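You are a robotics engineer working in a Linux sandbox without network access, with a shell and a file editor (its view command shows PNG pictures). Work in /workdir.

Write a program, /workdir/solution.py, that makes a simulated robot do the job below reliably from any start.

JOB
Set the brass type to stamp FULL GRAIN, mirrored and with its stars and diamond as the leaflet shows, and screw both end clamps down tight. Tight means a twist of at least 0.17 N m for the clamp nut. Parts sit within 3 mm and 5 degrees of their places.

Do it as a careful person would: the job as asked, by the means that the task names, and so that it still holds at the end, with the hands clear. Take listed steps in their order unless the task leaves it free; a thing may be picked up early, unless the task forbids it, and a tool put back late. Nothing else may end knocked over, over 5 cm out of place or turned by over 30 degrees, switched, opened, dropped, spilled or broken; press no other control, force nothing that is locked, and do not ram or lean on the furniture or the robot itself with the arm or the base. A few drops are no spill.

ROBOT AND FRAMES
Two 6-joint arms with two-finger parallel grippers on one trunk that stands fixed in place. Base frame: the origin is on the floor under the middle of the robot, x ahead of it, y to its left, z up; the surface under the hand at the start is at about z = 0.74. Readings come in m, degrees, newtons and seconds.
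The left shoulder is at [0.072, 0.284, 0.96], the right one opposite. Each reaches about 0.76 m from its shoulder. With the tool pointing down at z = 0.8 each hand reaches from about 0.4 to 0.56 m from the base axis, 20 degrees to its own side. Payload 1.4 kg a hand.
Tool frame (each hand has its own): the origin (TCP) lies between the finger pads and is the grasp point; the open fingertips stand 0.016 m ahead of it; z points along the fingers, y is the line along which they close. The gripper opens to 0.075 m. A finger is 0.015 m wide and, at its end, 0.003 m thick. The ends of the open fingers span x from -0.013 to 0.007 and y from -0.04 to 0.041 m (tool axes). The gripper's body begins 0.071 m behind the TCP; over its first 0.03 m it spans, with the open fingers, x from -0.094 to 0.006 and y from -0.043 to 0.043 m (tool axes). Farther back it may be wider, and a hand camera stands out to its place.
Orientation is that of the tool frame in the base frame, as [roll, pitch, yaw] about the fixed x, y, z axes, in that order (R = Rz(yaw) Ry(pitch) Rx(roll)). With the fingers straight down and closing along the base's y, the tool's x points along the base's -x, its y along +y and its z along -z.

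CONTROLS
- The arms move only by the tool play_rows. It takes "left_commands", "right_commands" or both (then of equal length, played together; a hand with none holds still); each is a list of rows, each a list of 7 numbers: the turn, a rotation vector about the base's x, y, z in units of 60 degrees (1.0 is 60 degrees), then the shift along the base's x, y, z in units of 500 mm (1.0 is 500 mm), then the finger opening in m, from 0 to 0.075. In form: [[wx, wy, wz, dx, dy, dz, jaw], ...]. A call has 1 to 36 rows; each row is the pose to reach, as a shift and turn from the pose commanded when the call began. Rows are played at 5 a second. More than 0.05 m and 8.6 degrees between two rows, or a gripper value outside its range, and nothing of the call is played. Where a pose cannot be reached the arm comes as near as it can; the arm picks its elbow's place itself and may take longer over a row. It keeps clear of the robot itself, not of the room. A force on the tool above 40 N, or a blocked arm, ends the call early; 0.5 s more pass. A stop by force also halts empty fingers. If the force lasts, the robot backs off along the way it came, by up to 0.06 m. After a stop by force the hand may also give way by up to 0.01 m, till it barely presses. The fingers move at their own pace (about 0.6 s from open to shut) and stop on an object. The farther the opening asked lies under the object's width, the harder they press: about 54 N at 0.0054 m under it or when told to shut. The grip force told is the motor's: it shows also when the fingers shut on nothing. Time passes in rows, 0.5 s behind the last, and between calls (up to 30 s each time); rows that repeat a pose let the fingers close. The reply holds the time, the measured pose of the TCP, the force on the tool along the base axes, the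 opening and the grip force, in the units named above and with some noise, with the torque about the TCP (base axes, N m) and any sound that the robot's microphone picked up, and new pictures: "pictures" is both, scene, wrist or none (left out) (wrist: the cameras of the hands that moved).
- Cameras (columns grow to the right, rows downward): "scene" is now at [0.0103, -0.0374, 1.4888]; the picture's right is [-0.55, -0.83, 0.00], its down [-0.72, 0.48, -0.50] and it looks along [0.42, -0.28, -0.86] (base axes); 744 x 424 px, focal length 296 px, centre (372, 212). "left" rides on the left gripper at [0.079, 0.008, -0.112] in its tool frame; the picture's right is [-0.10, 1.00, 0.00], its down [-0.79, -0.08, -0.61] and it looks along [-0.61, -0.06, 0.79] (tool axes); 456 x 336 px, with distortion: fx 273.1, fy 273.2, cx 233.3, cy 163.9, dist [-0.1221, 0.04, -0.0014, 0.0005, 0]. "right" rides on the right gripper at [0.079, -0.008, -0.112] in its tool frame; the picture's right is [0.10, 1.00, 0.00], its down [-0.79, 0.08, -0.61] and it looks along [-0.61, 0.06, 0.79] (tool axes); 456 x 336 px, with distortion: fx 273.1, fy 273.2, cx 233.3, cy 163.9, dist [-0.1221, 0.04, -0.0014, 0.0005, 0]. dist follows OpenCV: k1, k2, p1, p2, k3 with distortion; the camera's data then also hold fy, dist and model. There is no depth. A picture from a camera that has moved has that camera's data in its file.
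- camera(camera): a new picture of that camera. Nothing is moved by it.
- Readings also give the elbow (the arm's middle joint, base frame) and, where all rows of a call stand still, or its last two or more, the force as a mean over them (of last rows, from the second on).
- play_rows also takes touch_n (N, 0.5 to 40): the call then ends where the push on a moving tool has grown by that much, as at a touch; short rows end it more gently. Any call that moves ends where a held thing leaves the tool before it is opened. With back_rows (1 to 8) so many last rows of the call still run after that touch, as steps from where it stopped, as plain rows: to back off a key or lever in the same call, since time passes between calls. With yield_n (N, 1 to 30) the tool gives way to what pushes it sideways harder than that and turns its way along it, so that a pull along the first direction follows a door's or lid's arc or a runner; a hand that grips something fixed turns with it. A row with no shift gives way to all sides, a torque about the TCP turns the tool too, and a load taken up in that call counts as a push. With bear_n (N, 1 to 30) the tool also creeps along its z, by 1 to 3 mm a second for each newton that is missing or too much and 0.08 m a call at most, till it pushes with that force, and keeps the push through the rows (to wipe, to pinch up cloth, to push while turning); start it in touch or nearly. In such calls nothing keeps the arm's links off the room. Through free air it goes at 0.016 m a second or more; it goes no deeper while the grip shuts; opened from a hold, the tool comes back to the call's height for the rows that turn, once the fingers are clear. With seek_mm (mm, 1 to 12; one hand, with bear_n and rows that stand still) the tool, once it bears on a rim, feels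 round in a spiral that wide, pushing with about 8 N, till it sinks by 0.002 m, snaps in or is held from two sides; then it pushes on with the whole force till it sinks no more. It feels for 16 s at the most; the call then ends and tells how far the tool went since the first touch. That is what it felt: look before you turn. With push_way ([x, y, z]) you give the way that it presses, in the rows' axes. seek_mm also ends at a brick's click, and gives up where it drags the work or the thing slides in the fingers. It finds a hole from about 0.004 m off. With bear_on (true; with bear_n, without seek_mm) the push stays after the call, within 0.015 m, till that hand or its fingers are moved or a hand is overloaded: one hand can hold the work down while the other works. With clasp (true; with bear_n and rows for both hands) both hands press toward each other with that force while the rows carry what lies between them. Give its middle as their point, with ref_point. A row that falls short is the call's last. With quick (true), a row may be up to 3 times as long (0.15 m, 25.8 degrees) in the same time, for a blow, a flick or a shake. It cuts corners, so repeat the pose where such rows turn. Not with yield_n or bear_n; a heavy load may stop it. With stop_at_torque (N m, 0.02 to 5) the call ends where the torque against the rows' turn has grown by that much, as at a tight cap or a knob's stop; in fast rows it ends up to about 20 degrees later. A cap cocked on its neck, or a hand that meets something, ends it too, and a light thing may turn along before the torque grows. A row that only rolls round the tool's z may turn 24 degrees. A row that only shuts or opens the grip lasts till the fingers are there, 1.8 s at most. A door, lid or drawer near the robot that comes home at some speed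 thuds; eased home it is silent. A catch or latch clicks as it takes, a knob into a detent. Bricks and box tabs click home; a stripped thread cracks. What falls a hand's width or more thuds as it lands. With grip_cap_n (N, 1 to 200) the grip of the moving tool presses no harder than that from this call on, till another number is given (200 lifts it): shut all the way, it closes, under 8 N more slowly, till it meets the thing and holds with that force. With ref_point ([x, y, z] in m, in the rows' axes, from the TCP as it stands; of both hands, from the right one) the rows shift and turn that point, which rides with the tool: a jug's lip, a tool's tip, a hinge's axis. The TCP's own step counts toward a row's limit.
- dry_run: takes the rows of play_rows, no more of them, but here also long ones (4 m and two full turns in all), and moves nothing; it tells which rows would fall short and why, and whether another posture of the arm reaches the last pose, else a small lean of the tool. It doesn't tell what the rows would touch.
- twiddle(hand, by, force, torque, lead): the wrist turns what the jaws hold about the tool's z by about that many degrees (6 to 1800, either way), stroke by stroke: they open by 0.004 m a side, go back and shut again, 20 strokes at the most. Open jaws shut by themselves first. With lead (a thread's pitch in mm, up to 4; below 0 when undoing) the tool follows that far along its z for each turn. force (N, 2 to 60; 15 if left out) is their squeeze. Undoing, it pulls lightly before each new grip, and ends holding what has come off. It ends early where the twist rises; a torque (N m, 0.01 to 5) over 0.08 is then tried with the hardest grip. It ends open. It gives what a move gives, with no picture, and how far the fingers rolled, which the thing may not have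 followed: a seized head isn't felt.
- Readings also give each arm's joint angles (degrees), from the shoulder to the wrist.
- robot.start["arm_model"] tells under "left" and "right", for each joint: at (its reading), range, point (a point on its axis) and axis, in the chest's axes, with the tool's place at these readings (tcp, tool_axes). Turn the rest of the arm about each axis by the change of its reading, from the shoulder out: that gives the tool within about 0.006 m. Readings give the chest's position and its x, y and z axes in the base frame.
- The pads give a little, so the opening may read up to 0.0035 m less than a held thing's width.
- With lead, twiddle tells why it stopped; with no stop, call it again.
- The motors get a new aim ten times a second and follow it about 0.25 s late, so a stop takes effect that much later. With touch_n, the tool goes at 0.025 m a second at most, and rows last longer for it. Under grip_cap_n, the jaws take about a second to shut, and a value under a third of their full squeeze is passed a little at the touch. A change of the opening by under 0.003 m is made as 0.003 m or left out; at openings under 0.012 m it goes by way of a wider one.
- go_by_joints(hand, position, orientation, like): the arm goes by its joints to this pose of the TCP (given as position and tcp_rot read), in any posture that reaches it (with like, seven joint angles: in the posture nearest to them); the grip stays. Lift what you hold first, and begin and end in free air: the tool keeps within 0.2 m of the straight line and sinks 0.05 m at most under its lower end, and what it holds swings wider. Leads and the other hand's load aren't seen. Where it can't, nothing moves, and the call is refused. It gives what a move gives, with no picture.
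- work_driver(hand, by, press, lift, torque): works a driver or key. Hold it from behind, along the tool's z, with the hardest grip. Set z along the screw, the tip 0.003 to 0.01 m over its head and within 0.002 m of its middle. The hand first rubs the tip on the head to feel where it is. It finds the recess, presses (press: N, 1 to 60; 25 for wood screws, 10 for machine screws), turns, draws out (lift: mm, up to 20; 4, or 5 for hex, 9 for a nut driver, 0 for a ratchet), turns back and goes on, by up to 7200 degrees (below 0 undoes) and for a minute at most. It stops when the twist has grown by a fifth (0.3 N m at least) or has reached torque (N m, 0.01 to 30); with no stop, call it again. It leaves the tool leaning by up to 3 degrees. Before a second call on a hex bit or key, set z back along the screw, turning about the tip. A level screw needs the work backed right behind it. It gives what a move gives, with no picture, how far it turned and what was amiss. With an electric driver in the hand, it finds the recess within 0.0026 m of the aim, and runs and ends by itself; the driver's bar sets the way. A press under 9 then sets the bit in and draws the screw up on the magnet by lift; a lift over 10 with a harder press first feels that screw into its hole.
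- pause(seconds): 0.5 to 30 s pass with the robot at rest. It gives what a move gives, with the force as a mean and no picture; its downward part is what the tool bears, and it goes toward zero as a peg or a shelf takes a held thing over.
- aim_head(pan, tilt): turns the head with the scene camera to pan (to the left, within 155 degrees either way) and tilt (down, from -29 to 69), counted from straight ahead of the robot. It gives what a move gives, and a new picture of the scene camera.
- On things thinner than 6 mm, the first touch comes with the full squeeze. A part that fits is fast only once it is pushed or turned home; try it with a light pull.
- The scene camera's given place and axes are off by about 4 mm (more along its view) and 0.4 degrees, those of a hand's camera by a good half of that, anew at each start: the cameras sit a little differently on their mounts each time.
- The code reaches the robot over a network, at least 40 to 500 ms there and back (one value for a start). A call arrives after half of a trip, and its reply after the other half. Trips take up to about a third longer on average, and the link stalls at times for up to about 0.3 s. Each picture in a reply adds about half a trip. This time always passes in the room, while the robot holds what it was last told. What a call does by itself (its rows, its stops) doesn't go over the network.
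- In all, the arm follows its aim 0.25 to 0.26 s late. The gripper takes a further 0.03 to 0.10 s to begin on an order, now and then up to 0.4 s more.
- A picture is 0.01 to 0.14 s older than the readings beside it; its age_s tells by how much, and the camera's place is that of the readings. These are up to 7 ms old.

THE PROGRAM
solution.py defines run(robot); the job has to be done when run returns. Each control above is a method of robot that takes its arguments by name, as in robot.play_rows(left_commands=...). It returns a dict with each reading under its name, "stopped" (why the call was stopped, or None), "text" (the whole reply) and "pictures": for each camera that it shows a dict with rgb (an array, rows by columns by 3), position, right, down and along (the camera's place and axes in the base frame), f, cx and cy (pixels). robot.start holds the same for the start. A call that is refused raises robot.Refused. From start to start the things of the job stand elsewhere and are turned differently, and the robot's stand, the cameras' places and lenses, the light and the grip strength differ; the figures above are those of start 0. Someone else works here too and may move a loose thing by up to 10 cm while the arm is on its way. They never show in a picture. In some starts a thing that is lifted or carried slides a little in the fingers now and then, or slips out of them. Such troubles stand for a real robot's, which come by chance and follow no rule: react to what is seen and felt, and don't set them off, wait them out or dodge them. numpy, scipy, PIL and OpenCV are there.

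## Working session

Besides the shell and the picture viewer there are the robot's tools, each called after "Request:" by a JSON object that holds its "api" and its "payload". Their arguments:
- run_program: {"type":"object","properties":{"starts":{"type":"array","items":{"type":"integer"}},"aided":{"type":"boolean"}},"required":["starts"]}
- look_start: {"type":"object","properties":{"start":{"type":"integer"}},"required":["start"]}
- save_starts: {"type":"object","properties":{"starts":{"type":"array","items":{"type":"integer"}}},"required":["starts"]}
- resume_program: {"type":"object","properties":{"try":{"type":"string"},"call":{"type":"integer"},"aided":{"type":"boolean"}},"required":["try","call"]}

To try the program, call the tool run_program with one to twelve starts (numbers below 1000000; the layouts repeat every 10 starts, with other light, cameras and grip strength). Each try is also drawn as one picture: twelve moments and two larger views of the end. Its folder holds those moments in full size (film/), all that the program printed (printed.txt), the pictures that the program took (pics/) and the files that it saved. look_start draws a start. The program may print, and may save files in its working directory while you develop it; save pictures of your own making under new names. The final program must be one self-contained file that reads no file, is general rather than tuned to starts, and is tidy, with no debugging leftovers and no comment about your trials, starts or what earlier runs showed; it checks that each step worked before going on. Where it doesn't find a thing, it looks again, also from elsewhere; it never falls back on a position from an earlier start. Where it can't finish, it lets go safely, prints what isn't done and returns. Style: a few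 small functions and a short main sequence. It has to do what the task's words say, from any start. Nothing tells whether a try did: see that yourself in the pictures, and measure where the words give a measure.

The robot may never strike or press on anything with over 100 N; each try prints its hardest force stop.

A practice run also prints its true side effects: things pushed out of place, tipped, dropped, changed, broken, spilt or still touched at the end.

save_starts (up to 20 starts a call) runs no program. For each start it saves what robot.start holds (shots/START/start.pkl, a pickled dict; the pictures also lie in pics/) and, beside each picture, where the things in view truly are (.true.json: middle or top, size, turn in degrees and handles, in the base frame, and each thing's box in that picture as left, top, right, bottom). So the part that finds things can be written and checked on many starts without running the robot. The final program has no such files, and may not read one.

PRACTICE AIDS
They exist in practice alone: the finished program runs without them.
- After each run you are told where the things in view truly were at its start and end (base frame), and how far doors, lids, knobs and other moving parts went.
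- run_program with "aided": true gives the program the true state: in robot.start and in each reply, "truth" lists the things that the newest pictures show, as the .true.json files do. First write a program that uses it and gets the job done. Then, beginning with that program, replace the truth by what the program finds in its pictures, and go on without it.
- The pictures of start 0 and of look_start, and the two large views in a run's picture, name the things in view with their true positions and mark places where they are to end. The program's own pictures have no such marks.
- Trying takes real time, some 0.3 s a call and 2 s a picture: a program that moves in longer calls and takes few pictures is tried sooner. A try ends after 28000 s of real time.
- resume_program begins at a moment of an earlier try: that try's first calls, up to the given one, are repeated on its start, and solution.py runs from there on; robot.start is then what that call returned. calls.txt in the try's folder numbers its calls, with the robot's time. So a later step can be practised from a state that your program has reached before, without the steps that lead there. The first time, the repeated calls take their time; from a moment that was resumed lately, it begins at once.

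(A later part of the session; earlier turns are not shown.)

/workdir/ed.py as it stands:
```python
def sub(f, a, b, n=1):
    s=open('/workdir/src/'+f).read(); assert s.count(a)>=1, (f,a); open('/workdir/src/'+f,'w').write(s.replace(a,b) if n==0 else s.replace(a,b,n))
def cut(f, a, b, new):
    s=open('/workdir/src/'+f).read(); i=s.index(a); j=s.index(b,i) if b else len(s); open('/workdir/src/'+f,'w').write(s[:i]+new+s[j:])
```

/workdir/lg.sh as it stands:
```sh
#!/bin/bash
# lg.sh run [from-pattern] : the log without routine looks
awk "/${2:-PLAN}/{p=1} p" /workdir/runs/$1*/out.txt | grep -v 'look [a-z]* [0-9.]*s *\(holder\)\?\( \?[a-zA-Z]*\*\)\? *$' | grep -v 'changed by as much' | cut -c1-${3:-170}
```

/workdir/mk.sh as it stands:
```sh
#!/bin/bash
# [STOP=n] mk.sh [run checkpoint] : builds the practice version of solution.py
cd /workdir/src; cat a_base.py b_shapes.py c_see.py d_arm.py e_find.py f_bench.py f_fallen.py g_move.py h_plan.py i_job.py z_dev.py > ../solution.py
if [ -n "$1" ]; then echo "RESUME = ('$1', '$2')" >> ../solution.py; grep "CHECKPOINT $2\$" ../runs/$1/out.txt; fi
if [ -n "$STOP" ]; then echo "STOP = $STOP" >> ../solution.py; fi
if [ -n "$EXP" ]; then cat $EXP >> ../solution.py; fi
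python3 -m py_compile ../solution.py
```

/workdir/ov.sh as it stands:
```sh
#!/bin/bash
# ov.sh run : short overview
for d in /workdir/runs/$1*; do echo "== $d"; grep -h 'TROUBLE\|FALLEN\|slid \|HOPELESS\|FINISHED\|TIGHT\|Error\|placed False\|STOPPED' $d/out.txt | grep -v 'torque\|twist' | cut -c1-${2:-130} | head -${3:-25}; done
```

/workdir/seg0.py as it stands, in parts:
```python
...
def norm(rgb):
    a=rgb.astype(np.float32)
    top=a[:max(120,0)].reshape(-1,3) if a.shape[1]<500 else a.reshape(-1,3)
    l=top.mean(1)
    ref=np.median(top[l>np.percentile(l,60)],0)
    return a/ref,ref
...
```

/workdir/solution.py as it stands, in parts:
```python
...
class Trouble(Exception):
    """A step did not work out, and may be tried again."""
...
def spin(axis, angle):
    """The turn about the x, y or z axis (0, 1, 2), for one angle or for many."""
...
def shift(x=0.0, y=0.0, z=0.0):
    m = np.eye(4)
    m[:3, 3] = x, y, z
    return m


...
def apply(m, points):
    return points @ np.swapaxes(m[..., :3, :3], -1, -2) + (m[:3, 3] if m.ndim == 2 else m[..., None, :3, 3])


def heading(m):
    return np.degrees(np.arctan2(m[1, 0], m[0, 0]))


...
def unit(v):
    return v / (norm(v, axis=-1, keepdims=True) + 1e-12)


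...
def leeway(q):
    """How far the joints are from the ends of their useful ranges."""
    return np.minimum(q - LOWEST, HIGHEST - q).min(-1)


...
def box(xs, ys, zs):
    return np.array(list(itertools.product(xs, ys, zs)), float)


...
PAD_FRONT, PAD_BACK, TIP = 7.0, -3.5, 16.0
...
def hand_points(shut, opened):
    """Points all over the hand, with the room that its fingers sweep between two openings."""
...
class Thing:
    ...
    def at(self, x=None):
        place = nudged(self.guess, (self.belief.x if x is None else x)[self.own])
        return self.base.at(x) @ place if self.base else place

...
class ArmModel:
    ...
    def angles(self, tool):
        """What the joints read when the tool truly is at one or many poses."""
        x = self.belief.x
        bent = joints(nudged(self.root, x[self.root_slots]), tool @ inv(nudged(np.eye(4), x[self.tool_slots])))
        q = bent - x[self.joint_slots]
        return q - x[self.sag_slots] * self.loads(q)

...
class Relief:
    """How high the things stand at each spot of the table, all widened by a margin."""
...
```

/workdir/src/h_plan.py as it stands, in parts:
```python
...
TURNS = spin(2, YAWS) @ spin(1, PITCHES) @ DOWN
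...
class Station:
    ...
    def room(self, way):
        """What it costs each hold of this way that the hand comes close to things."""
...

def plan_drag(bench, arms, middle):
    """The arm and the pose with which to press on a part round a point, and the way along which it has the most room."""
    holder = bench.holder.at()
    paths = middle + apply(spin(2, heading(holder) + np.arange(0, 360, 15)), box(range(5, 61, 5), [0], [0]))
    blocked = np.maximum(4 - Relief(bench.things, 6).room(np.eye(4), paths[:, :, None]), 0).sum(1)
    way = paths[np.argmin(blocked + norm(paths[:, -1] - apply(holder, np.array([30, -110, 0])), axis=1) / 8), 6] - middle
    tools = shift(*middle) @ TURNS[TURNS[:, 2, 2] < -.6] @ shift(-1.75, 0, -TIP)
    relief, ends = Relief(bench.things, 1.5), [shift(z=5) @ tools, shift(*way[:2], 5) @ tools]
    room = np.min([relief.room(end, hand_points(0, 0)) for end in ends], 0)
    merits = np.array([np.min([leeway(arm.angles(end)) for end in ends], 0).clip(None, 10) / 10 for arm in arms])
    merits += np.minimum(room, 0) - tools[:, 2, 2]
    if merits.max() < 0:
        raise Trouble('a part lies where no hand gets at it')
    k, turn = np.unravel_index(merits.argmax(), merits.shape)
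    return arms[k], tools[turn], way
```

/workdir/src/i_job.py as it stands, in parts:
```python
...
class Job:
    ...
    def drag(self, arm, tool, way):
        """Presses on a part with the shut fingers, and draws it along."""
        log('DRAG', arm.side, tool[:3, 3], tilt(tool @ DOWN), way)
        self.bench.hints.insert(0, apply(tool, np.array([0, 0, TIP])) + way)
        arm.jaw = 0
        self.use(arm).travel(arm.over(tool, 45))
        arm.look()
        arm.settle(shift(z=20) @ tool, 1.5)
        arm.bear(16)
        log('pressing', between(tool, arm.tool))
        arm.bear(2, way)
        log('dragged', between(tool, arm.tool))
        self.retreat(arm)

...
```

View /workdir/runs/053_start2036/film.png

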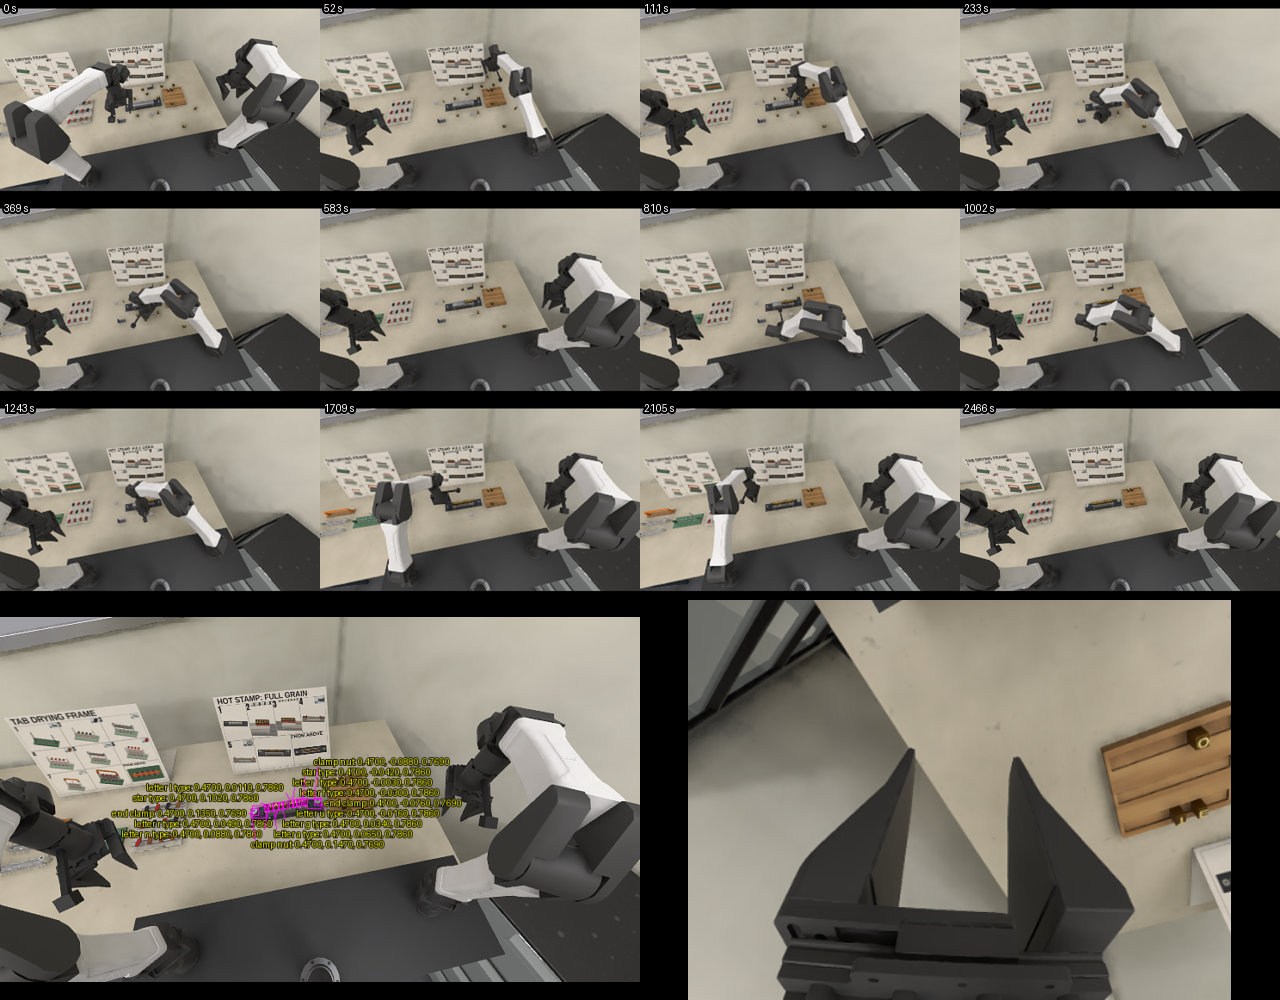

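```bash
cd /workdir; cp solution.py safe_053.py; ls runs/053_start2036 runs/053_start2036/film; cat runs/053_start*/printed.txt | head; du -sh runs; df -h . | tail -1
```

```text
runs/053_start2036:
calls.txt
film
film.png
pics
printed.txt
solution.py

runs/053_start2036/film:
00_0s.png
01_52s.png
02_111s.png
03_233s.png
04_369s.png
05_583s.png
06_810s.png
07_1002s.png
08_1243s.png
09_1709s.png
10_2105s.png
11_2466s.png
8.5G	runs
/dev/vda        252G   11G   71G  13% /
```

```bash
cd /workdir; python3 - <<'E'
from ed import *
cut('h_plan.py', 'def plan_drag', None, '''def plan_drag(bench, arms, middle):
    """The arm and the pose with which to press on or behind a part round a point, and the way with the most room for it."""
    holder = bench.holder.at()
    paths = middle + apply(spin(2, heading(holder) + np.arange(0, 360, 15)), box(range(5, 61, 5), [0], [0]))
    blocked = np.maximum(9 - Relief(bench.things, 6).room(np.eye(4), paths[:, :, None]), 0).sum(1)
    way = unit(paths[np.argmin(blocked + norm(paths[:, -1] - apply(holder, np.array([30, -110, 0])), axis=1) / 8), 0] - middle)
    relief, turns, options = Relief(bench.things, 1.5), TURNS[TURNS[:, 2, 2] < -.6] @ shift(-1.75, 0, -TIP), []
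    for behind, arm in itertools.product(range(0, 16, 3), arms):
        ends = [shift(*middle + way * step + (0, 0, 5 - behind / 3)) @ turns for step in (-behind, 30)]
        merit = behind / 15 - turns[:, 2, 2] + sum(
            np.minimum(relief.room(end, hand_points(0, 0)), 0) + np.minimum(leeway(arm.angles(end)), 10) / 20 for end in ends)
        options.append((merit.max(), arm, ends[0][merit.argmax()], way * (30 + behind)))
    merit, *drag = max(options, key=lambda option: option[0])
    if merit < 0:
        raise Trouble('a part lies where no hand gets at it')
    return drag
''')
sub('i_job.py', '"""Presses on a part with the shut fingers, and draws it along."""', '"""Sets the shut fingers on or behind a part, and draws it along."""')
E
grep -n "CHECKPOINT t" runs/051_start135/out.txt | head; EXP=x_drop2.py STOP=6 ./mk.sh 051_start135 t291; echo "DROPPED.update(range(20))" >> solution.py; grep -c . solution.py; tail -3 solution.py | cut -c1-100; grep "CHECKPOINT" runs/051_start12[01]/out.txt | tail -30
```

```text
88:[150] CHECKPOINT t150
109:[183] CHECKPOINT t183
173:[291] CHECKPOINT t291
184:[309] CHECKPOINT t309
292:[582] CHECKPOINT t582
[291] CHECKPOINT t291
1564
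def tighten(self, nut): pass
Job.tighten = tighten
DROPPED.update(range(20))
runs/051_start120/out.txt:[337] CHECKPOINT t337
runs/051_start120/out.txt:[351] CHECKPOINT t351
runs/051_start120/out.txt:[367] CHECKPOINT t367
runs/051_start120/out.txt:[382] CHECKPOINT t382
runs/051_start120/out.txt:[413] CHECKPOINT t413
runs/051_start120/out.txt:[428] CHECKPOINT t428
runs/051_start120/out.txt:[446] CHECKPOINT t446
runs/051_start120/out.txt:[478] CHECKPOINT t478
runs/051_start120/out.txt:[494] CHECKPOINT t494
runs/051_start121/out.txt:[16] CHECKPOINT 0
runs/051_start121/out.txt:[75] CHECKPOINT 1
runs/051_start121/out.txt:[127] CHECKPOINT 2
runs/051_start121/out.txt:[150] CHECKPOINT 3
runs/051_start121/out.txt:[166] CHECKPOINT t166
runs/051_start121/out.txt:[261] CHECKPOINT 4
runs/051_start121/out.txt:[275] CHECKPOINT t275
runs/051_start121/out.txt:[338] CHECKPOINT 5
runs/051_start121/out.txt:[375] CHECKPOINT t375
runs/051_start121/out.txt:[433] CHECKPOINT 6
runs/051_start121/out.txt:[471] CHECKPOINT t471
runs/051_start121/out.txt:[563] CHECKPOINT t563
runs/051_start121/out.txt:[593] CHECKPOINT 7
runs/051_start121/out.txt:[608] CHECKPOINT t608
runs/051_start121/out.txt:[635] CHECKPOINT t635
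runs/051_start121/out.txt:[694] CHECKPOINT 8
runs/051_start121/out.txt:[709] CHECKPOINT t709
runs/051_start121/out.txt:[805] CHECKPOINT 9
runs/051_start121/out.txt:[822] CHECKPOINT t822
runs/051_start121/out.txt:[838] CHECKPOINT t838
runs/051_start121/out.txt:[1101] CHECKPOINT t1101
```

```bash
cd /workdir; grep "CHECKPOINT [0-9]" runs/051_start135/out.txt runs/051_start120/out.txt;  EXP=x_drop2.py STOP=5 ./mk.sh 051_start135 t291; echo "DROPPED.update(range(20))" >> solution.py
```

```text
runs/051_start135/out.txt:[16] CHECKPOINT 0
runs/051_start135/out.txt:[90] CHECKPOINT 1
runs/051_start135/out.txt:[138] CHECKPOINT 2
runs/051_start135/out.txt:[274] CHECKPOINT 3
runs/051_start120/out.txt:[17] CHECKPOINT 0
runs/051_start120/out.txt:[69] CHECKPOINT 1
runs/051_start120/out.txt:[116] CHECKPOINT 2
runs/051_start120/out.txt:[159] CHECKPOINT 3
runs/051_start120/out.txt:[324] CHECKPOINT 4
[291] CHECKPOINT t291
```

Request:
{"api": "resume_program", "payload": {"try": "051_start135", "call": 291, "aided": true}}

```text
start 135: the program ran to its end; ended at 1022 s after 138 calls; force stops 0; side effects: none; picture: runs/054_start135/film.png
truly, at the start (base frame, m): letter f type middle [0.618, -0.285, 0.752], turned -20.0 degrees; letter u type middle [0.27, -0.109, 0.752], turned 11.0 degrees; letter l type middle [0.354, -0.109, 0.752], turned 88.0 degrees; letter l type middle [0.544, -0.336, 0.752], turned -155.0 degrees; diamond type middle [0.389, -0.007, 0.752], turned 54.0 degrees; letter g type middle [0.547, 0.012, 0.752], turned -124.0 degrees; letter r type middle [0.619, 0.003, 0.752], turned 175.0 degrees; letter a type middle [0.4, -0.073, 0.752], turned -89.0 degrees; letter i type middle [0.364, -0.229, 0.752], turned 123.0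 degrees; letter n type middle [0.374, -0.281, 0.752], turned 146.0 degrees; star type middle [0.623, -0.237, 0.752], turned 78.0 degrees; end clamp middle [0.463, 0.262, 0.757], turned 162.0 degrees; end clamp middle [0.591, 0.08, 0.757], turned -66.0 degrees; clamp nut middle [0.393, 0.079, 0.751], turned -24.0 degrees; clamp nut middle [0.318, -0.032, 0.751], turned 54.0 degrees; letter o type middle [0.438, -0.184, 0.761], turned -90.0 degrees
truly, at the end (base frame, m): star type middle [0.47, -0.042, 0.786], turned 90.0 degrees; letter f type middle [0.47, -0.029, 0.786], turned -90.0 degrees; letter u type middle [0.47, -0.016, 0.786], turned -90.0 degrees; letter l type middle [0.47, 0.0, 0.786], turned -90.0 degrees; letter l type middle [0.47, 0.014, 0.786], turned -90.0 degrees; diamond type middle [0.389, -0.007, 0.752], turned 54.0 degrees; letter g type middle [0.547, 0.012, 0.752], turned -124.0 degrees; letter r type middle [0.619, 0.003, 0.752], turned 175.0 degrees; letter a type middle [0.4, -0.073, 0.752], turned -89.0 degrees; letter i type middle [0.364, -0.229, 0.752], turned 123.0 degrees; letter n type middle [0.374, -0.281, 0.752], turned 146.0 degrees; end clamp middle [0.463, 0.262, 0.757], turned 162.0 degrees; end clamp middle [0.591, 0.08, 0.757], turned -66.0 degrees; clamp nut middle [0.394, 0.079, 0.751], turned -24.0 degrees; clamp nut middle [0.318, -0.032, 0.751], turned 54.0 degrees; type board middle [0.5, -0.215, 0.746], turned -90.0 degrees
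 if tag == STOP: raise KeyError('stop')
                    ^^^^^^^^^^^^^^^^^^^^^^
KeyError: 'stop'
```

```bash
cd /workdir; ./lg.sh 054_start135 . 150 | grep -v 'align\|slide\|holding\|in hand' | head -70
```

```text
[294] CHECKPOINT 3
[307] VOTES [471.52  14.01 783.  ] 3.7393131 5
[307] FALLEN L 0.80960643 [462.3    8.1  778.63] [-0.83 -0.04  0.55] -2.6950474429024287
[307] FOUND L [([139.0, -116.0, 10.0], '(-0.6,-0.2,-0.5,y-0,t0/0)'), ([21.0, 2.0, 44.0], '(-1.1,-0.6,-0.0,y-3,t57/59)')] TRUE [([139.0, -116.0, 12.0],
[307] DRAG left [472.07   0.87 802.5 ] 0.0 [ 0. 39.  0.]
[313] pressing [-3.69 -0.14  7.29 -0.57  1.    0.3 ]
[314] dragged [-3.79 37.83  0.43 -0.52  1.3   0.41]
[323] look left 0.6s holder?
[328] VOTES [475.01  20.82 783.  ] 4.678914 5
[328] FALLEN L 0.900459 [469.39  19.03 776.79] [-0.6  -0.01  0.8 ] 0.3028787286710733
[328] FOUND L [([139.0, -116.0, 10.0], '(-0.6,-0.2,-0.5,y-0,t0/0)'), ([10.0, 6.0, 45.0], '(0.3,-0.8,-1.0,y0,t37/35)')] TRUE [([139.0, -116.0, 12.0], 0
[328] PLAN L left merit 0.76 width 20 tilt 7 32 [-9.28  0.   26.02] [  -1.92 -123.89    1.05    3.1    11.71  -29.87]
[339] grip error [ 0.67  0.39  1.2  -0.2   0.04  0.15] opening 18.9 20 0
[341] look left 0.7s holder L*(-1.0,-0.7,1.5,y-0,t35/35)
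[344] look left 0.4s holder L*(0.1,1.6,0.9,y-1,t12/12)
[346] set down [-1.95 -1.76  1.35 -0.33  0.32 -0.42]
[349] look left 1.1s holder +L(-0.7,0.6,-0.5,y0,t0/0)
[349] PLAN L left merit 1.09 width 20 tilt 8 8 [-1.58  0.   20.97] [ -25.   -175.     -0.27   -0.01   -0.01 -134.99]
[359] grip error [-0.37 -0.09  1.27 -0.1   0.04  0.16] opening 19.2 20 0
[361] look left 0.3s holder L*(-0.6,-1.4,0.6,y-0,t1/0)
[365] look left 0.3s holder L*(-1.0,-0.1,-0.1,y-0,t0/0)
[367] set down [-0.21  0.32  0.25 -0.04  0.13  0.11]
[370] PLAN L right merit 0.68 width 20 tilt 8 8 [-2.52  0.   28.68] final
[382] grip error [ 0.31  1.2  -0.75 -0.03  0.2   0.29] opening 18.9 20 0
[384] look right 0.3s holder L*(-1.1,-0.4,0.6,y0,t0/0)
[387] look right 0.6s holder L*(-0.4,-0.5,-0.2,y0,t0/0)
[389] look right 0.6s holder L*(-0.0,-0.2,-0.5,y0,t1/1)
[391] look right 0.6s holder star?(-0.2,-0.5,-0.3,y0,t1/0) L*(-0.2,-0.4,-0.3,y0,t0/1)
[392] down [ 0.52 -0.17 -1.59 -0.09  0.    0.07] [-0.8, -0.2, 2.8]
[399] placed True [-2.07  0.24  0.09 -0.15 -0.28  0.42]
[399] CHECKPOINT 4
[399] PLAN L right merit 0.56 width 20 tilt 16 16 [-4.24  0.   28.51] final
[410] grip error [ 0.49  0.12 -0.99 -0.03  0.01 -0.07] opening 18.9 20 0
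[412] look right 0.3s holder L*(-0.7,-1.5,0.2,y0,t1/0)
[415] look right 0.5s holder L*(-0.3,-0.9,0.5,y0,t0/1)
[417] look right 0.5s holder L*(-0.3,-0.4,-0.2,y0,t0/1)
[419] look right 0.5s holder L*(-0.5,-0.4,0.0,y0,t1/1)
[421] look right 0.5s holder L*(-0.8,-1.0,0.6,y-0,t0/0)
[422] down [-0.62 -0.63 -1.09 -0.03  0.01 -0.02] [-0.8, -0.2, 3.2]
[429] placed True [-1.77  0.15  0.07 -0.09 -0.37 -0.12]
[429] CHECKPOINT 5
[429] Traceback (most recent call last):
  File "solution.py", line 1797, in run
    try: _run(rec)
         ~~~~^^^^^
  File "solution.py", line 1680, in run
    job.attempt(job.fit_part, *todo[0])
    ~~~~~~~~~~~^^^^^^^^^^^^^^^^^^^^^^^^
  File "solution.py", line 1789, in attempt
    checkpoint(job)
    ~~~~~~~~~~^^^^^
  File "solution.py", line 1759, in checkpoint
    if tag == STOP: raise KeyError('stop')
                    ^^^^^^^^^^^^^^^^^^^^^^
KeyError: 'stop'
```

```bash
cd /workdir; EXP=x_drop2.py STOP=6 ./mk.sh 051_start120 t337; echo "DROPPED.update(range(20))" >> solution.py
```

```text
[337] CHECKPOINT t337
```

Request:
{"api": "resume_program", "payload": {"try": "051_start120", "call": 337, "aided": true}}

```text
start 120: the program ran to its end; ended at 1067 s after 169 calls; force stops 0; side effects: none; picture: runs/055_start120/film.png
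truly, at the start (base frame, m): star type middle [0.466, -0.489, 0.752], turned 50.0 degrees; letter f type middle [0.455, -0.358, 0.752], turned -21.0 degrees; letter u type middle [0.447, -0.411, 0.752], turned 26.0 degrees; letter l type middle [0.528, -0.453, 0.752], turned 178.0 degrees; diamond type middle [0.567, -0.426, 0.752], turned 19.0 degrees; letter g type middle [0.512, -0.384, 0.752], turned 122.0 degrees; letter r type middle [0.284, -0.656, 0.752], turned 58.0 degrees; letter a type middle [0.45, -0.192, 0.752], turned -11.0 degrees; letter i type middle [0.541, -0.32, 0.752], turned 4.0 degrees; letter n type middle [0.305, -0.292, 0.752], turned 91.0 degrees; star type middle [0.391, -0.585, 0.752], turned 142.0 degrees; end clamp middle [0.519, -0.038, 0.757], turned 89.0 degrees; end clamp middle [0.606, -0.112, 0.757], turned 107.0 degrees; clamp nut middle [0.602, -0.238, 0.751], turned 23.0 degrees; clamp nut middle [0.563, -0.283, 0.751], turned 113.0 degrees; letter o type middle [0.25, -0.44, 0.761], turned -135.0 degrees
truly, at the end (base frame, m): letter f type middle [0.382, -0.354, 0.786], turned -135.0 degrees; letter u type middle [0.391, -0.344, 0.786], turned -135.0 degrees; letter l type middle [0.401, -0.334, 0.786], turned -135.0 degrees; letter l type middle [0.412, -0.324, 0.786], turned -135.0 degrees; diamond type middle [0.419, -0.316, 0.786], turned 45.0 degrees; letter g type middle [0.514, -0.387, 0.752], turned 121.0 degrees; letter r type middle [0.232, -0.61, 0.752], turned 59.0 degrees; letter a type middle [0.45, -0.192, 0.752], turned -11.0 degrees; letter i type middle [0.541, -0.32, 0.752], turned 4.0 degrees; letter n type middle [0.305, -0.292, 0.752], turned 91.0 degrees; star type middle [0.373, -0.362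, 0.786], turned -135.0 degrees; end clamp middle [0.519, -0.038, 0.757], turned 89.0 degrees; end clamp middle [0.606, -0.112, 0.757], turned 107.0 degrees; clamp nut middle [0.602, -0.238, 0.751], turned 23.0 degrees; clamp nut middle [0.563, -0.283, 0.751], turned 113.0 degrees; letter o type middle [0.25, -0.44, 0.761], turned -135.0 degrees
 if tag == STOP: raise KeyError('stop')
                    ^^^^^^^^^^^^^^^^^^^^^^
KeyError: 'stop'
```

```bash
cd /workdir; ./lg.sh 055_start120 . 150 | grep -v 'align\|slide\|holding\|in hand\|^ \|\] look' | head -50; EXP=x_drop2.py STOP=10 ./mk.sh 051_start121 t822; echo "DROPPED.update(range(20))" >> solution.py
```

```text
[340] CHECKPOINT 4
[352] VOTES [ 498.76 -373.03  744.  ] 4.796112 5
[352] FALLEN L 0.8630287 [ 506.01 -365.88  746.5 ] [-1.  0.  0.] -61.936083978070016
[352] FOUND G [([-10.0, 117.0, 11.0], '(3.7,0.6,-0.5,y0,t0/0)')] TRUE [([-7.0, 115.0, 12.0], 0)]
[352] FOUND L [([-6.0, 96.0, 7.0], '(3.4,0.7,-0.5,y-66,t90/90)')] TRUE [([35.0, -2.0, 46.0], 0), ([-2.0, 95.0, 7.0], 90)]
[352] DISLODGE right 0.6246565687537118 [-0.   -3.16 12.97] 23.99999999999999 -90.00000000000001
[360] grip error [-0.45 -1.06 -0.01  0.18 -0.03  0.08] opening 22.0 30 0
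[368] set down [-0.79 -0.58 -1.1   0.06  0.29  0.13]
[384] VOTES [ 318.74 -240.44  744.  ] 4.962858 5
[384] FALLEN L 0.9448872 [ 307.47 -240.94  746.5 ] [-1.  0.  0.] 61.74953543821216
[384] FOUND L [([28.0, -126.0, 6.0], '(3.0,0.7,-0.5,y-55,t90/90)')] TRUE [([35.0, -2.0, 46.0], 0), ([30.0, -127.0, 7.0], 90)]
[384] PLAN L right merit 1.04 width 20 tilt 6 6 [-13.35   0.     8.03] [  35.29 -122.27    6.47  119.34   15.59 -119.36]
[392] grip error [-0.22 -0.39  1.1  -0.11  0.27  0.19] opening 19.0 20 0
[400] set down [ 0.02  0.39 -0.26 -0.31  0.12  0.34]
[416] VOTES [ 321.19 -237.58  744.  ] 4.9598207 5
[416] FALLEN L 0.9714063 [ 316.25 -248.09  746.5 ] [-1.  0.  0.] 123.49528880935468
[416] FOUND L [([24.0, -126.0, 6.0], '(3.0,0.9,-0.5,y-55,t90/90)')] TRUE [([35.0, -2.0, 46.0], 0), ([26.0, -127.0, 7.0], 90)]
[416] PLAN L right merit 0.76 width 20 tilt 34 44 [-12.58   0.    17.93] [  24.42 -127.14    1.33   -7.82   10.24   74.59]
[426] grip error [-0.14  0.16  0.17  0.13 -0.02  0.08] opening 19.2 20 0
[434] set down [ 0.7  -3.15  0.92 -1.09 -0.32 -0.02]
[437] PLAN L right merit 1.02 width 20 tilt 0 0 [-2.    0.   28.15] final
[448] grip error [-0.77  1.1   0.68 -0.12 -0.12  0.21] opening 19.0 20 0
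[456] down [ 1.65  0.37 -0.27 -0.26 -0.25 -0.16] [1.2, 0.0, 4.0]
[462] placed True [-0.6   0.32  0.11  0.16 -0.12  0.67]
[462] CHECKPOINT 5
[462] PLAN diamond right merit 1.03 width 20 tilt 16 16 [-0.83  0.   20.81] [  25.   -125.      0.01    0.02    0.02  134.88]
[470] grip error [ 0.08 -0.71 -0.5   0.16 -0.02  0.06] opening 19.2 20 0
[478] set down [-0.19  0.24 -0.92  0.02  0.14 -0.17]
[481] PLAN diamond right merit 0.54 width 20 tilt 0 0 [ 6.    0.   28.15] final
[490] grip error [-0.53 -0.55  0.24  0.06  0.04  0.03] opening 18.8 20 0
[500] down [ 0.02 -0.4  -1.27 -0.06 -0.01  0.22] [-1.4, 0.1, 4.3]
[506] placed True [-0.63  0.02  0.07  0.   -0.23  0.05]
[506] CHECKPOINT 6
[506] Traceback (most recent call last):
KeyError: 'stop'

[822] CHECKPOINT t822
```

Request:
{"api": "resume_program", "payload": {"try": "051_start121", "call": 822, "aided": true}}

```text
start 121: the program ran to its end; ended at 2062 s after 132 calls; force stops 0; side effects: none; picture: runs/056_start121/film.png
truly, at the start (base frame, m): star type middle [0.559, 0.121, 0.752], turned 118.0 degrees; letter f type middle [0.428, -0.053, 0.752], turned 165.0 degrees; letter u type middle [0.369, -0.027, 0.752], turned -67.0 degrees; letter l type middle [0.479, -0.405, 0.752], turned 83.0 degrees; letter l type middle [0.624, -0.21, 0.752], turned 116.0 degrees; diamond type middle [0.603, -0.175, 0.752], turned 95.0 degrees; letter g type middle [0.409, -0.403, 0.752], turned -113.0 degrees; letter r type middle [0.388, 0.117, 0.752], turned 91.0 degrees; letter a type middle [0.37, 0.048, 0.752], turned -52.0 degrees; letter i type middle [0.281, -0.154, 0.752], turned 62.0 degrees; letter n type middle [0.571, 0.009, 0.752], turned 63.0 degrees; star type middle [0.551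, -0.079, 0.752], turned 126.0 degrees; end clamp middle [0.36, 0.261, 0.757], turned -14.0 degrees; end clamp middle [0.625, -0.045, 0.757], turned -169.0 degrees; clamp nut middle [0.448, 0.222, 0.751], turned -60.0 degrees; clamp nut middle [0.626, -0.124, 0.751], turned -42.0 degrees
truly, at the end (base frame, m): star type middle [0.559, 0.121, 0.752], turned 118.0 degrees; letter f type middle [0.47, -0.03, 0.786], turned -90.0 degrees; letter u type middle [0.47, -0.016, 0.786], turned -90.0 degrees; letter l type middle [0.47, 0.011, 0.786], turned -90.0 degrees; letter l type middle [0.47, -0.002, 0.786], turned -90.0 degrees; diamond type middle [0.47, 0.022, 0.786], turned 90.0 degrees; letter g type middle [0.47, 0.034, 0.786], turned -90.0 degrees; letter r type middle [0.47, 0.05, 0.786], turned -90.0 degrees; letter a type middle [0.47, 0.066, 0.786], turned -90.0 degrees; letter i type middle [0.47, 0.078, 0.786], turned -90.0 degrees; letter n type middle [0.571, 0.009, 0.752], turned 63.0 degrees; star type middle [0.47, -0.043, 0.786], turned 90.0 degrees; end clamp middle [0.388, 0.207, 0.757], turned -7.0 degrees; end clamp middle [0.625, -0.045, 0.757], turned -169.0 degrees; clamp nut middle [0.448, 0.222, 0.751], turned -60.0 degrees; clamp nut middle [0.626, -0.124, 0.751], turned -42.0 degrees
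 if tag == STOP: raise KeyError('stop')
                    ^^^^^^^^^^^^^^^^^^^^^^
KeyError: 'stop'
```

```bash
cd /workdir; ./lg.sh 056_start121 . 150 | grep -v 'align\|slide\|holding\|in hand\|^ \|\] look' | head -50
```

```text
[825] CHECKPOINT 9
[837] VOTES [425.29  83.59 744.  ] 4.8755736 5
[837] FALLEN I 0.95613116 [427.4   95.65 744.  ] [1. 0. 0.] 88.39801321692606
[837] FOUND I [([-55.0, -41.0, 4.0], '(-1.9,0.2,0.0,y51,t90/90)')] TRUE [([-54.0, -39.0, 4.0], 90)]
[837] DISLODGE right 0.6246565687537118 [-0.   -3.16 12.97] 23.99999999999999 -90.00000000000001
[846] grip error [-0.38  0.44  0.16 -0.06 -0.03 -0.18] opening 22.1 30 0
[854] set down [ -0.59  -0.46 -10.34   0.14  -0.11   0.12]
[870] VOTES [366.88   4.8  744.  ] 4.918503 5
[870] FALLEN I 0.9301881 [357.18   4.26 744.  ] [-1.  0.  0.] 62.31044547581655
[870] FOUND I [([26.0, -100.0, 4.0], '(-1.3,0.0,0.0,y63,t90/90)')] TRUE [([26.0, -98.0, 4.0], 90)]
[870] PLAN I right merit 0.58 width 20 tilt 2 2 [-15.89   0.     7.09] [  32.52  -92.46    3.94  100.81   41.78 -100.8 ]
[877] grip error [-0.07  0.46 -0.13  0.2   0.53  0.26] opening 18.9 20 0
[885] set down [-1.17 -0.88 -0.9   0.06 -0.21  0.18]
[902] VOTES [365.37   6.51 744.  ] 4.919778 5
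[902] FALLEN I 0.953475 [374.03  -2.25 744.  ] [-1.  0.  0.] -160.61623495845578
[902] FOUND I [([25.0, -102.0, 4.0], '(-2.2,0.7,0.0,y64,t90/90)')] TRUE [([25.0, -100.0, 4.0], 90)]
[902] PLAN I right merit 0.20 width 20 tilt 34 44 [-14.94   0.    17.11] [  23.89 -101.92    0.79   -6.31   10.88   59.81]
[913] grip error [ 0.19  0.   -0.02 -0.3  -0.   -0.06] opening 18.9 20 0
[921] set down [ 1.62 -2.53 -1.04 -0.68 -1.13  0.05]
[928] FOUND I [([25.0, -101.0, 11.0], '(-2.2,-0.2,-0.5,y-0,t0/0)')] TRUE [([25.0, -99.0, 12.0], 0)]
[928] PLAN I left merit -0.54 width 20 tilt 4 4 [-6.21  0.   27.76] final
[939] grip error [-0.41  0.28 -1.2  -0.01  0.1  -0.  ] opening 18.9 20 0
[949] down [ 0.24 -0.35 -1.83 -0.26 -0.35  0.18] [-3.4, 1.1, 2.1]
[954] placed True [-0.25 -0.33  0.06 -0.24 -0.24 -0.5 ]
[954] CHECKPOINT 10
[954] Traceback (most recent call last):
KeyError: 'stop'
```

```bash
cd /workdir; ./mk.sh; tail -2 solution.py | cut -c1-100
```

```text
    finally:
        if robot is not None: pickle.dump(rec.calls, open('calls.pkl', 'wb'))
```

Request:
{"api": "run_program", "payload": {"starts": [2040,2054,2065,2077,2088,2099]}}

```text
start 2040: the program ran to its end; ended at 1738 s after 818 calls; force stops 0; side effects: none; picture: runs/057_start2040/film.png
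truly, at the start (base frame, m): star type middle [0.466, -0.489, 0.752], turned 50.0 degrees; letter f type middle [0.455, -0.358, 0.752], turned -21.0 degrees; letter u type middle [0.447, -0.411, 0.752], turned 26.0 degrees; letter l type middle [0.528, -0.453, 0.752], turned 178.0 degrees; letter l type middle [0.186, -0.658, 0.752], turned 84.0 degrees; diamond type middle [0.567, -0.426, 0.752], turned 19.0 degrees; letter g type middle [0.512, -0.384, 0.752], turned 122.0 degrees; letter r type middle [0.284, -0.656, 0.752], turned 58.0 degrees; letter a type middle [0.45, -0.192, 0.752], turned -11.0 degrees; letter i type middle [0.541, -0.32, 0.752], turned 4.0 degrees; letter n type middle [0.305, -0.292, 0.752], turned 91.0 degrees; star type middle [0.391, -0.585, 0.752], turned 142.0 degrees; end clamp middle [0.519, -0.038, 0.757], turned 89.0 degrees; end clamp middle [0.606, -0.112, 0.757], turned 107.0 degrees; clamp nut middle [0.602, -0.238, 0.751], turned 23.0 degrees; clamp nut middle [0.563, -0.283, 0.751], turned 113.0 degrees
truly, at the end (base frame, m): star type middle [0.475, -0.26, 0.786], turned -135.0 degrees; letter f type middle [0.382, -0.353, 0.786], turned -135.0 degrees; letter u type middle [0.392, -0.344, 0.786], turned -135.0 degrees; letter l type middle [0.411, -0.325, 0.786], turned -135.0 degrees; letter l type middle [0.402, -0.334, 0.786], turned -135.0 degrees; diamond type middle [0.419, -0.317, 0.786], turned 45.0 degrees; letter g type middle [0.427, -0.308, 0.786], turned -135.0 degrees; letter r type middle [0.438, -0.298, 0.786], turned -135.0 degrees; letter a type middle [0.449, -0.286, 0.786], turned -135.0 degrees; letter i type middle [0.458, -0.278, 0.786], turned 45.0 degrees; letter n type middle [0.466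, -0.27, 0.786], turned -135.0 degrees; star type middle [0.373, -0.362, 0.786], turned -135.0 degrees; end clamp middle [0.499, -0.237, 0.769], turned 45.0 degrees; end clamp middle [0.35, -0.385, 0.769], turned -135.0 degrees; clamp nut middle [0.507, -0.228, 0.769], turned 52.0 degrees; clamp nut middle [0.341, -0.394, 0.769], turned -38.0 degrees

start 2054: the program ran to its end; ended at 1764 s after 782 calls; force stops 0; side effects: none; picture: runs/057_start2054/film.png
truly, at the start (base frame, m): letter u type middle [0.354, -0.408, 0.752], turned -67.0 degrees; letter l type middle [0.354, -0.194, 0.752], turned -22.0 degrees; letter l type middle [0.243, -0.213, 0.752], turned 112.0 degrees; diamond type middle [0.359, -0.516, 0.752], turned 163.0 degrees; letter r type middle [0.564, -0.356, 0.752], turned -86.0 degrees; letter a type middle [0.284, -0.299, 0.752], turned -139.0 degrees; letter i type middle [0.231, -0.33, 0.752], turned 40.0 degrees; star type middle [0.223, -0.166, 0.752], turned 174.0 degrees; end clamp middle [0.656, -0.111, 0.757], turned 43.0 degrees; end clamp middle [0.445, -0.354, 0.757], turned -3.0 degrees; clamp nut middle [0.5, -0.294, 0.751], turned -175.0 degrees; clamp nut middle [0.51, -0.098, 0.751], turned 47.0 degrees; letter o type middle [0.19, -0.401, 0.761], turned -133.0 degrees; letter e type middle [0.28, -0.485, 0.761], turned -133.0 degrees; type board middle [0.214, -0.466, 0.746], turned -133.0 degrees; letter t type middle [0.259, -0.508, 0.761], turned -133.0 degrees
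truly, at the end (base frame, m): star type middle [0.44, -0.225, 0.786], turned -135.0 degrees; letter f type middle [0.347, -0.318, 0.786], turned -134.0 degrees; letter u type middle [0.357, -0.308, 0.786], turned -135.0 degrees; letter l type middle [0.376, -0.289, 0.786], turned -135.0 degrees; letter l type middle [0.366, -0.298, 0.786], turned -135.0 degrees; diamond type middle [0.384, -0.282, 0.786], turned -135.0 degrees; letter g type middle [0.392, -0.273, 0.786], turned -135.0 degrees; letter r type middle [0.403, -0.262, 0.786], turned -135.0 degrees; letter a type middle [0.414, -0.251, 0.786], turned -135.0 degrees; letter i type middle [0.422, -0.243, 0.786], turned 45.0 degrees; letter n type middle [0.43, -0.234, 0.786], turned 45.0 degrees; star type middle [0.338, -0.327, 0.786], turned -134.0 degrees; end clamp middle [0.463, -0.201, 0.769], turned 44.0 degrees; end clamp middle [0.314, -0.35, 0.769], turned -136.0 degrees; clamp nut middle [0.306, -0.359, 0.769], turned 32.0 degrees; clamp nut middle [0.472, -0.193, 0.769], turned 74.0 degrees

start 2065: the program ran to its end; ended at 1646 s after 722 calls; force stops 0; side effects: ty clamp1 is still touched; picture: runs/057_start2065/film.png
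truly, at the start (base frame, m): letter f type middle [0.618, -0.285, 0.752], turned -20.0 degrees; letter u type middle [0.27, -0.109, 0.752], turned 11.0 degrees; letter l type middle [0.354, -0.109, 0.752], turned 88.0 degrees; letter l type middle [0.544, -0.336, 0.752], turned -155.0 degrees; diamond type middle [0.389, -0.007, 0.752], turned 54.0 degrees; letter g type middle [0.547, 0.012, 0.752], turned -124.0 degrees; letter r type middle [0.619, 0.003, 0.752], turned 175.0 degrees; letter a type middle [0.4, -0.073, 0.752], turned -89.0 degrees; letter i type middle [0.364, -0.229, 0.752], turned 123.0 degrees; letter n type middle [0.374, -0.281, 0.752], turned 146.0 degrees; star type middle [0.623, -0.237, 0.752], turned 78.0 degrees; end clamp middle [0.463, 0.262, 0.757], turned 162.0 degrees; end clamp middle [0.591, 0.08, 0.757], turned -66.0 degrees; clamp nut middle [0.393, 0.079, 0.751], turned -24.0 degrees; clamp nut middle [0.318, -0.032, 0.751], turned 54.0 degrees; letter o type middle [0.438, -0.184, 0.761], turned -90.0 degrees
truly, at the end (base frame, m): letter u type middle [0.47, -0.015, 0.786], turned -90.0 degrees; letter l type middle [0.47, 0.012, 0.786], turned -90.0 degrees; letter l type middle [0.47, -0.002, 0.786], turned -90.0 degrees; letter a type middle [0.47, 0.066, 0.786], turned -90.0 degrees; letter i type middle [0.47, 0.078, 0.786], turned 90.0 degrees; letter n type middle [0.47, 0.089, 0.786], turned -90.0 degrees; star type middle [0.47, 0.103, 0.786], turned 90.0 degrees; end clamp middle [0.469, -0.076, 0.769], turned -90.0 degrees; end clamp middle [0.365, 0.005, 0.757], turned -1.0 degrees; clamp nut middle [0.393, 0.079, 0.751], turned -24.0 degrees; clamp nut middle [0.318, -0.032, 0.751], turned 54.0 degrees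; letter o type middle [0.438, -0.184, 0.761], turned -90.0 degrees; type board middle [0.5, -0.215, 0.746], turned -90.0 degrees; letter e type middle [0.562, -0.184, 0.761], turned -90.0 degrees; letter t type middle [0.562, -0.215, 0.761], turned -90.0 degrees; leaflet middle [0.774, -0.022, 0.873], turned -82.0 degrees
Not set in the holder: clamp, nut, nut; the clamp does not get down to the table.
The hands are not parked: the clamp does not get down to the table.

start 2077: the program ran to its end; ended at 1818 s after 803 calls; force stops 0; side effects: none; picture: runs/057_start2077/film.png
truly, at the start (base frame, m): star type middle [0.594, -0.141, 0.752], turned -39.0 degrees; letter f type middle [0.64, -0.09, 0.752], turned 145.0 degrees; letter u type middle [0.345, -0.205, 0.752], turned 112.0 degrees; letter l type middle [0.612, 0.055, 0.752], turned 159.0 degrees; letter l type middle [0.382, 0.011, 0.752], turned 171.0 degrees; diamond type middle [0.532, -0.013, 0.752], turned -3.0 degrees; letter g type middle [0.531, -0.163, 0.752], turned -172.0 degrees; letter r type middle [0.331, -0.087, 0.752], turned -87.0 degrees; letter a type middle [0.482, -0.142, 0.752], turned 73.0 degrees; letter i type middle [0.33, -0.167, 0.752], turned -115.0 degrees; letter n type middle [0.31, 0.011, 0.752], turned 154.0 degrees; star type middle [0.409, -0.104, 0.752], turned -111.0 degrees; end clamp middle [0.504, 0.288, 0.757], turned 83.0 degrees; end clamp middle [0.584, 0.118, 0.757], turned -163.0 degrees; clamp nut middle [0.275, 0.117, 0.751], turned 62.0 degrees; clamp nut middle [0.553, 0.22, 0.751], turned -44.0 degrees
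truly, at the end (base frame, m): star type middle [0.47, -0.043, 0.786], turned 91.0 degrees; letter f type middle [0.47, -0.03, 0.786], turned -89.0 degrees; letter u type middle [0.47, -0.016, 0.786], turned -89.0 degrees; letter l type middle [0.47, 0.01, 0.786], turned -89.0 degrees; letter l type middle [0.47, -0.003, 0.786], turned -89.0 degrees; diamond type middle [0.47, 0.022, 0.786], turned 90.0 degrees; letter g type middle [0.47, 0.034, 0.786], turned -90.0 degrees; letter r type middle [0.47, 0.049, 0.786], turned -90.0 degrees; letter a type middle [0.47, 0.065, 0.786], turned -90.0 degrees; letter i type middle [0.47, 0.077, 0.786], turned -90.0 degrees; letter n type middle [0.47, 0.088, 0.786], turned -90.0 degrees; star type middle [0.47, 0.101, 0.786], turned -90.0 degrees; end clamp middle [0.47, -0.076, 0.769], turned -91.0 degrees; end clamp middle [0.47, 0.135, 0.769], turned 91.0 degrees; clamp nut middle [0.47, 0.147, 0.769], turned 135.0 degrees; clamp nut middle [0.47, -0.088, 0.769], turned -151.0 degrees

start 2088: the program ran to its end; ended at 2150 s after 957 calls; force stops 0; side effects: none; picture: runs/057_start2088/film.png
truly, at the start (base frame, m): star type middle [0.644, -0.081, 0.752], turned -28.0 degrees; letter f type middle [0.389, -0.01, 0.752], turned 156.0 degrees; letter u type middle [0.534, -0.035, 0.752], turned 103.0 degrees; letter l type middle [0.566, 0.192, 0.752], turned 153.0 degrees; letter l type middle [0.73, -0.244, 0.752], turned 118.0 degrees; diamond type middle [0.374, -0.223, 0.752], turned 24.0 degrees; letter g type middle [0.565, 0.009, 0.752], turned 46.0 degrees; letter r type middle [0.512, -0.39, 0.752], turned 53.0 degrees; letter a type middle [0.67, -0.124, 0.752],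 turned -3.0 degrees; letter i type middle [0.378, -0.356, 0.752], turned -178.0 degrees; letter n type middle [0.584, -0.324, 0.752], turned -143.0 degrees; star type middle [0.339, -0.111, 0.752], turned -118.0 degrees; end clamp middle [0.365, -0.053, 0.757], turned 10.0 degrees; end clamp middle [0.57, 0.082, 0.757], turned 68.0 degrees; clamp nut middle [0.628, 0.078, 0.751], turned -68.0 degrees; clamp nut middle [0.395, 0.052, 0.751], turned -172.0 degrees
truly, at the end (base frame, m): letter u type middle [0.47, -0.015, 0.786], turned -90.0 degrees; letter l type middle [0.47, -0.001, 0.786], turned -90.0 degrees; letter l type middle [0.47, 0.012, 0.786], turned -90.0 degrees; diamond type middle [0.47, 0.023, 0.786], turned 90.0 degrees; letter g type middle [0.47, 0.035, 0.786], turned -90.0 degrees; letter r type middle [0.47, 0.05, 0.786], turned -90.0 degrees; letter a type middle [0.47, 0.066, 0.786], turned -90.0 degrees; letter i type middle [0.47, 0.078, 0.786], turned -90.0 degrees; letter n type middle [0.47, 0.089, 0.786], turned -90.0 degrees; star type middle [0.47, 0.103, 0.786], turned -90.0 degrees; end clamp middle [0.47, 0.135, 0.769], turned 90.0 degrees; end clamp middle [0.469, -0.075, 0.769], turned -90.0 degrees; clamp nut middle [0.47, -0.088, 0.769], turned 179.0 degrees; clamp nut middle [0.47, 0.147, 0.769], turned -89.0 degrees; painted tab middle [0.432, 0.438, 0.757], turned -85.0 degrees; painted tab middle [0.432, 0.476, 0.757], turned -81.0 degrees

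start 2099: the program ran to its end; ended at 1483 s after 624 calls; force stops 1, the hardest at 47 N; side effects: none; picture: runs/057_start2099/film.png
truly, at the start (base frame, m): star type middle [0.613, -0.129, 0.752], turned 134.0 degrees; letter f type middle [0.381, -0.212, 0.752], turned -94.0 degrees; letter u type middle [0.635, -0.264, 0.752], turned 141.0 degrees; letter l type middle [0.354, -0.114, 0.752], turned -10.0 degrees; letter l type middle [0.538, -0.357, 0.752], turned -114.0 degrees; diamond type middle [0.621, 0.113, 0.752], turned 149.0 degrees; letter g type middle [0.572, 0.042, 0.752], turned -166.0 degrees; letter r type middle [0.636, -0.18, 0.752], turned -79.0 degrees; letter a type middle [0.333, -0.014, 0.752], turned -124.0 degrees; letter i type middle [0.49, -0.348, 0.752], turned 121.0 degrees; letter n type middle [0.546, -0.057, 0.752], turned 66.0 degrees; star type middle [0.616, -0.318, 0.752], turned -19.0 degrees; end clamp middle [0.427, 0.336, 0.757], turned -90.0 degrees; end clamp middle [0.505, 0.272, 0.757], turned -61.0 degrees; clamp nut middle [0.596, 0.179, 0.751], turned -20.0 degrees; clamp nut middle [0.398, 0.14, 0.751], turned -130.0 degrees
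truly, at the end (base frame, m): star type middle [0.47, 0.101, 0.786], turned -91.0 degrees; letter f type middle [0.47, -0.031, 0.786], turned -90.0 degrees; letter u type middle [0.47, -0.018, 0.786], turned -90.0 degrees; letter l type middle [0.47, 0.009, 0.786], turned -90.0 degrees; letter l type middle [0.47, -0.004, 0.786], turned -90.0 degrees; diamond type middle [0.47, 0.02, 0.786], turned 90.0 degrees; letter g type middle [0.47, 0.033, 0.786], turned -90.0 degrees; letter r type middle [0.47, 0.048, 0.786], turned -90.0 degrees; letter a type middle [0.47, 0.064, 0.786], turned -90.0 degrees; letter n type middle [0.47, 0.087, 0.786], turned 90.0 degrees; star type middle [0.47, -0.044, 0.786], turned 90.0 degrees; end clamp middle [0.398, -0.017, 0.757], turned -90.0 degrees; end clamp middle [0.446, 0.22, 0.757], turned -50.0 degrees; clamp nut middle [0.596, 0.179, 0.751], turned -20.0 degrees; clamp nut middle [0.398, 0.14, 0.751], turned -130.0 degrees; painted tab middle [0.432, 0.438, 0.757], turned -85.0 degrees
Not set in the holder: clamp, clamp, nut, nut; the part slipped out of the fingers.
```

```bash
cd /workdir; ./ov.sh 057 120 20
```

```text
== /workdir/runs/057_start2040
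[659] TIGHT 0.29 18.0
[811] TIGHT 0.46 18.0
[814] FINISHED
== /workdir/runs/057_start2054
[631] TIGHT 0.48 18.0
[774] TIGHT 0.38 18.0
[777] FINISHED
== /workdir/runs/057_start2065
[572] TROUBLE the clamp does not get down to the table
[580] TROUBLE the clamp does not get down to the table
[589] TROUBLE the clamp does not get down to the table
[597] TROUBLE the clamp does not get down to the table
[606] TROUBLE the clamp does not get down to the table
[615] TROUBLE the clamp does not get down to the table
[623] TROUBLE the clamp does not get down to the table
[632] TROUBLE the clamp does not get down to the table
[641] TROUBLE the clamp does not get down to the table
[641] HOPELESS the clamp does not get down to the table
[650] TROUBLE the clamp does not get down to the table
[659] TROUBLE the clamp does not get down to the table
[668] TROUBLE the clamp does not get down to the table
[677] TROUBLE the clamp does not get down to the table
[686] TROUBLE the clamp does not get down to the table
[695] TROUBLE the clamp does not get down to the table
[704] TROUBLE the clamp does not get down to the table
[713] TROUBLE the clamp does not get down to the table
[722] TROUBLE the clamp does not get down to the table
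== /workdir/runs/057_start2077
[517] placed False [ 0. -0.  0. -0.  0. -0.]
[667] TIGHT 0.32 18.0
[796] TIGHT 0.4 18.0
[799] FINISHED
== /workdir/runs/057_start2088
[60] FALLEN L 0.94652677 [ 731.5  -241.28  740.  ] [0. 0. 1.] 116.69588064394051
[405] TROUBLE the A is not where it was
[673]   STOPPED play_rows stopped in row 2 (right hand): the held thing left the tool; the commanded pose is now the mea
[673] TROUBLE the part slipped out of the fingers
[688]   STOPPED play_rows stopped in row 2 (right hand): the held thing left the tool; the commanded pose is now the mea
[688] TROUBLE the part slipped out of the fingers
[816] TIGHT 0.42 18.0
[950] TIGHT 0.48 18.0
[953] FINISHED
== /workdir/runs/057_start2099
[448]   STOPPED play_rows stopped in row 4 (left hand): the force on the tool passed its limit at 47 N (the readings are
[448] TROUBLE stopped in row 4 (left hand): the force on the tool passed its limit at 47 N (the readings are from after 
[462] TROUBLE the part slipped out of the fingers
[474] TROUBLE the part slipped out of the fingers
[487] TROUBLE the part slipped out of the fingers
[512] TROUBLE the part slipped out of the fingers
[567] TROUBLE the part slipped out of the fingers
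[580] TROUBLE the part slipped out of the fingers
[606] TROUBLE the part slipped out of the fingers
[620] TROUBLE the part slipped out of the fingers
[620] HOPELESS the part slipped out of the fingers
```

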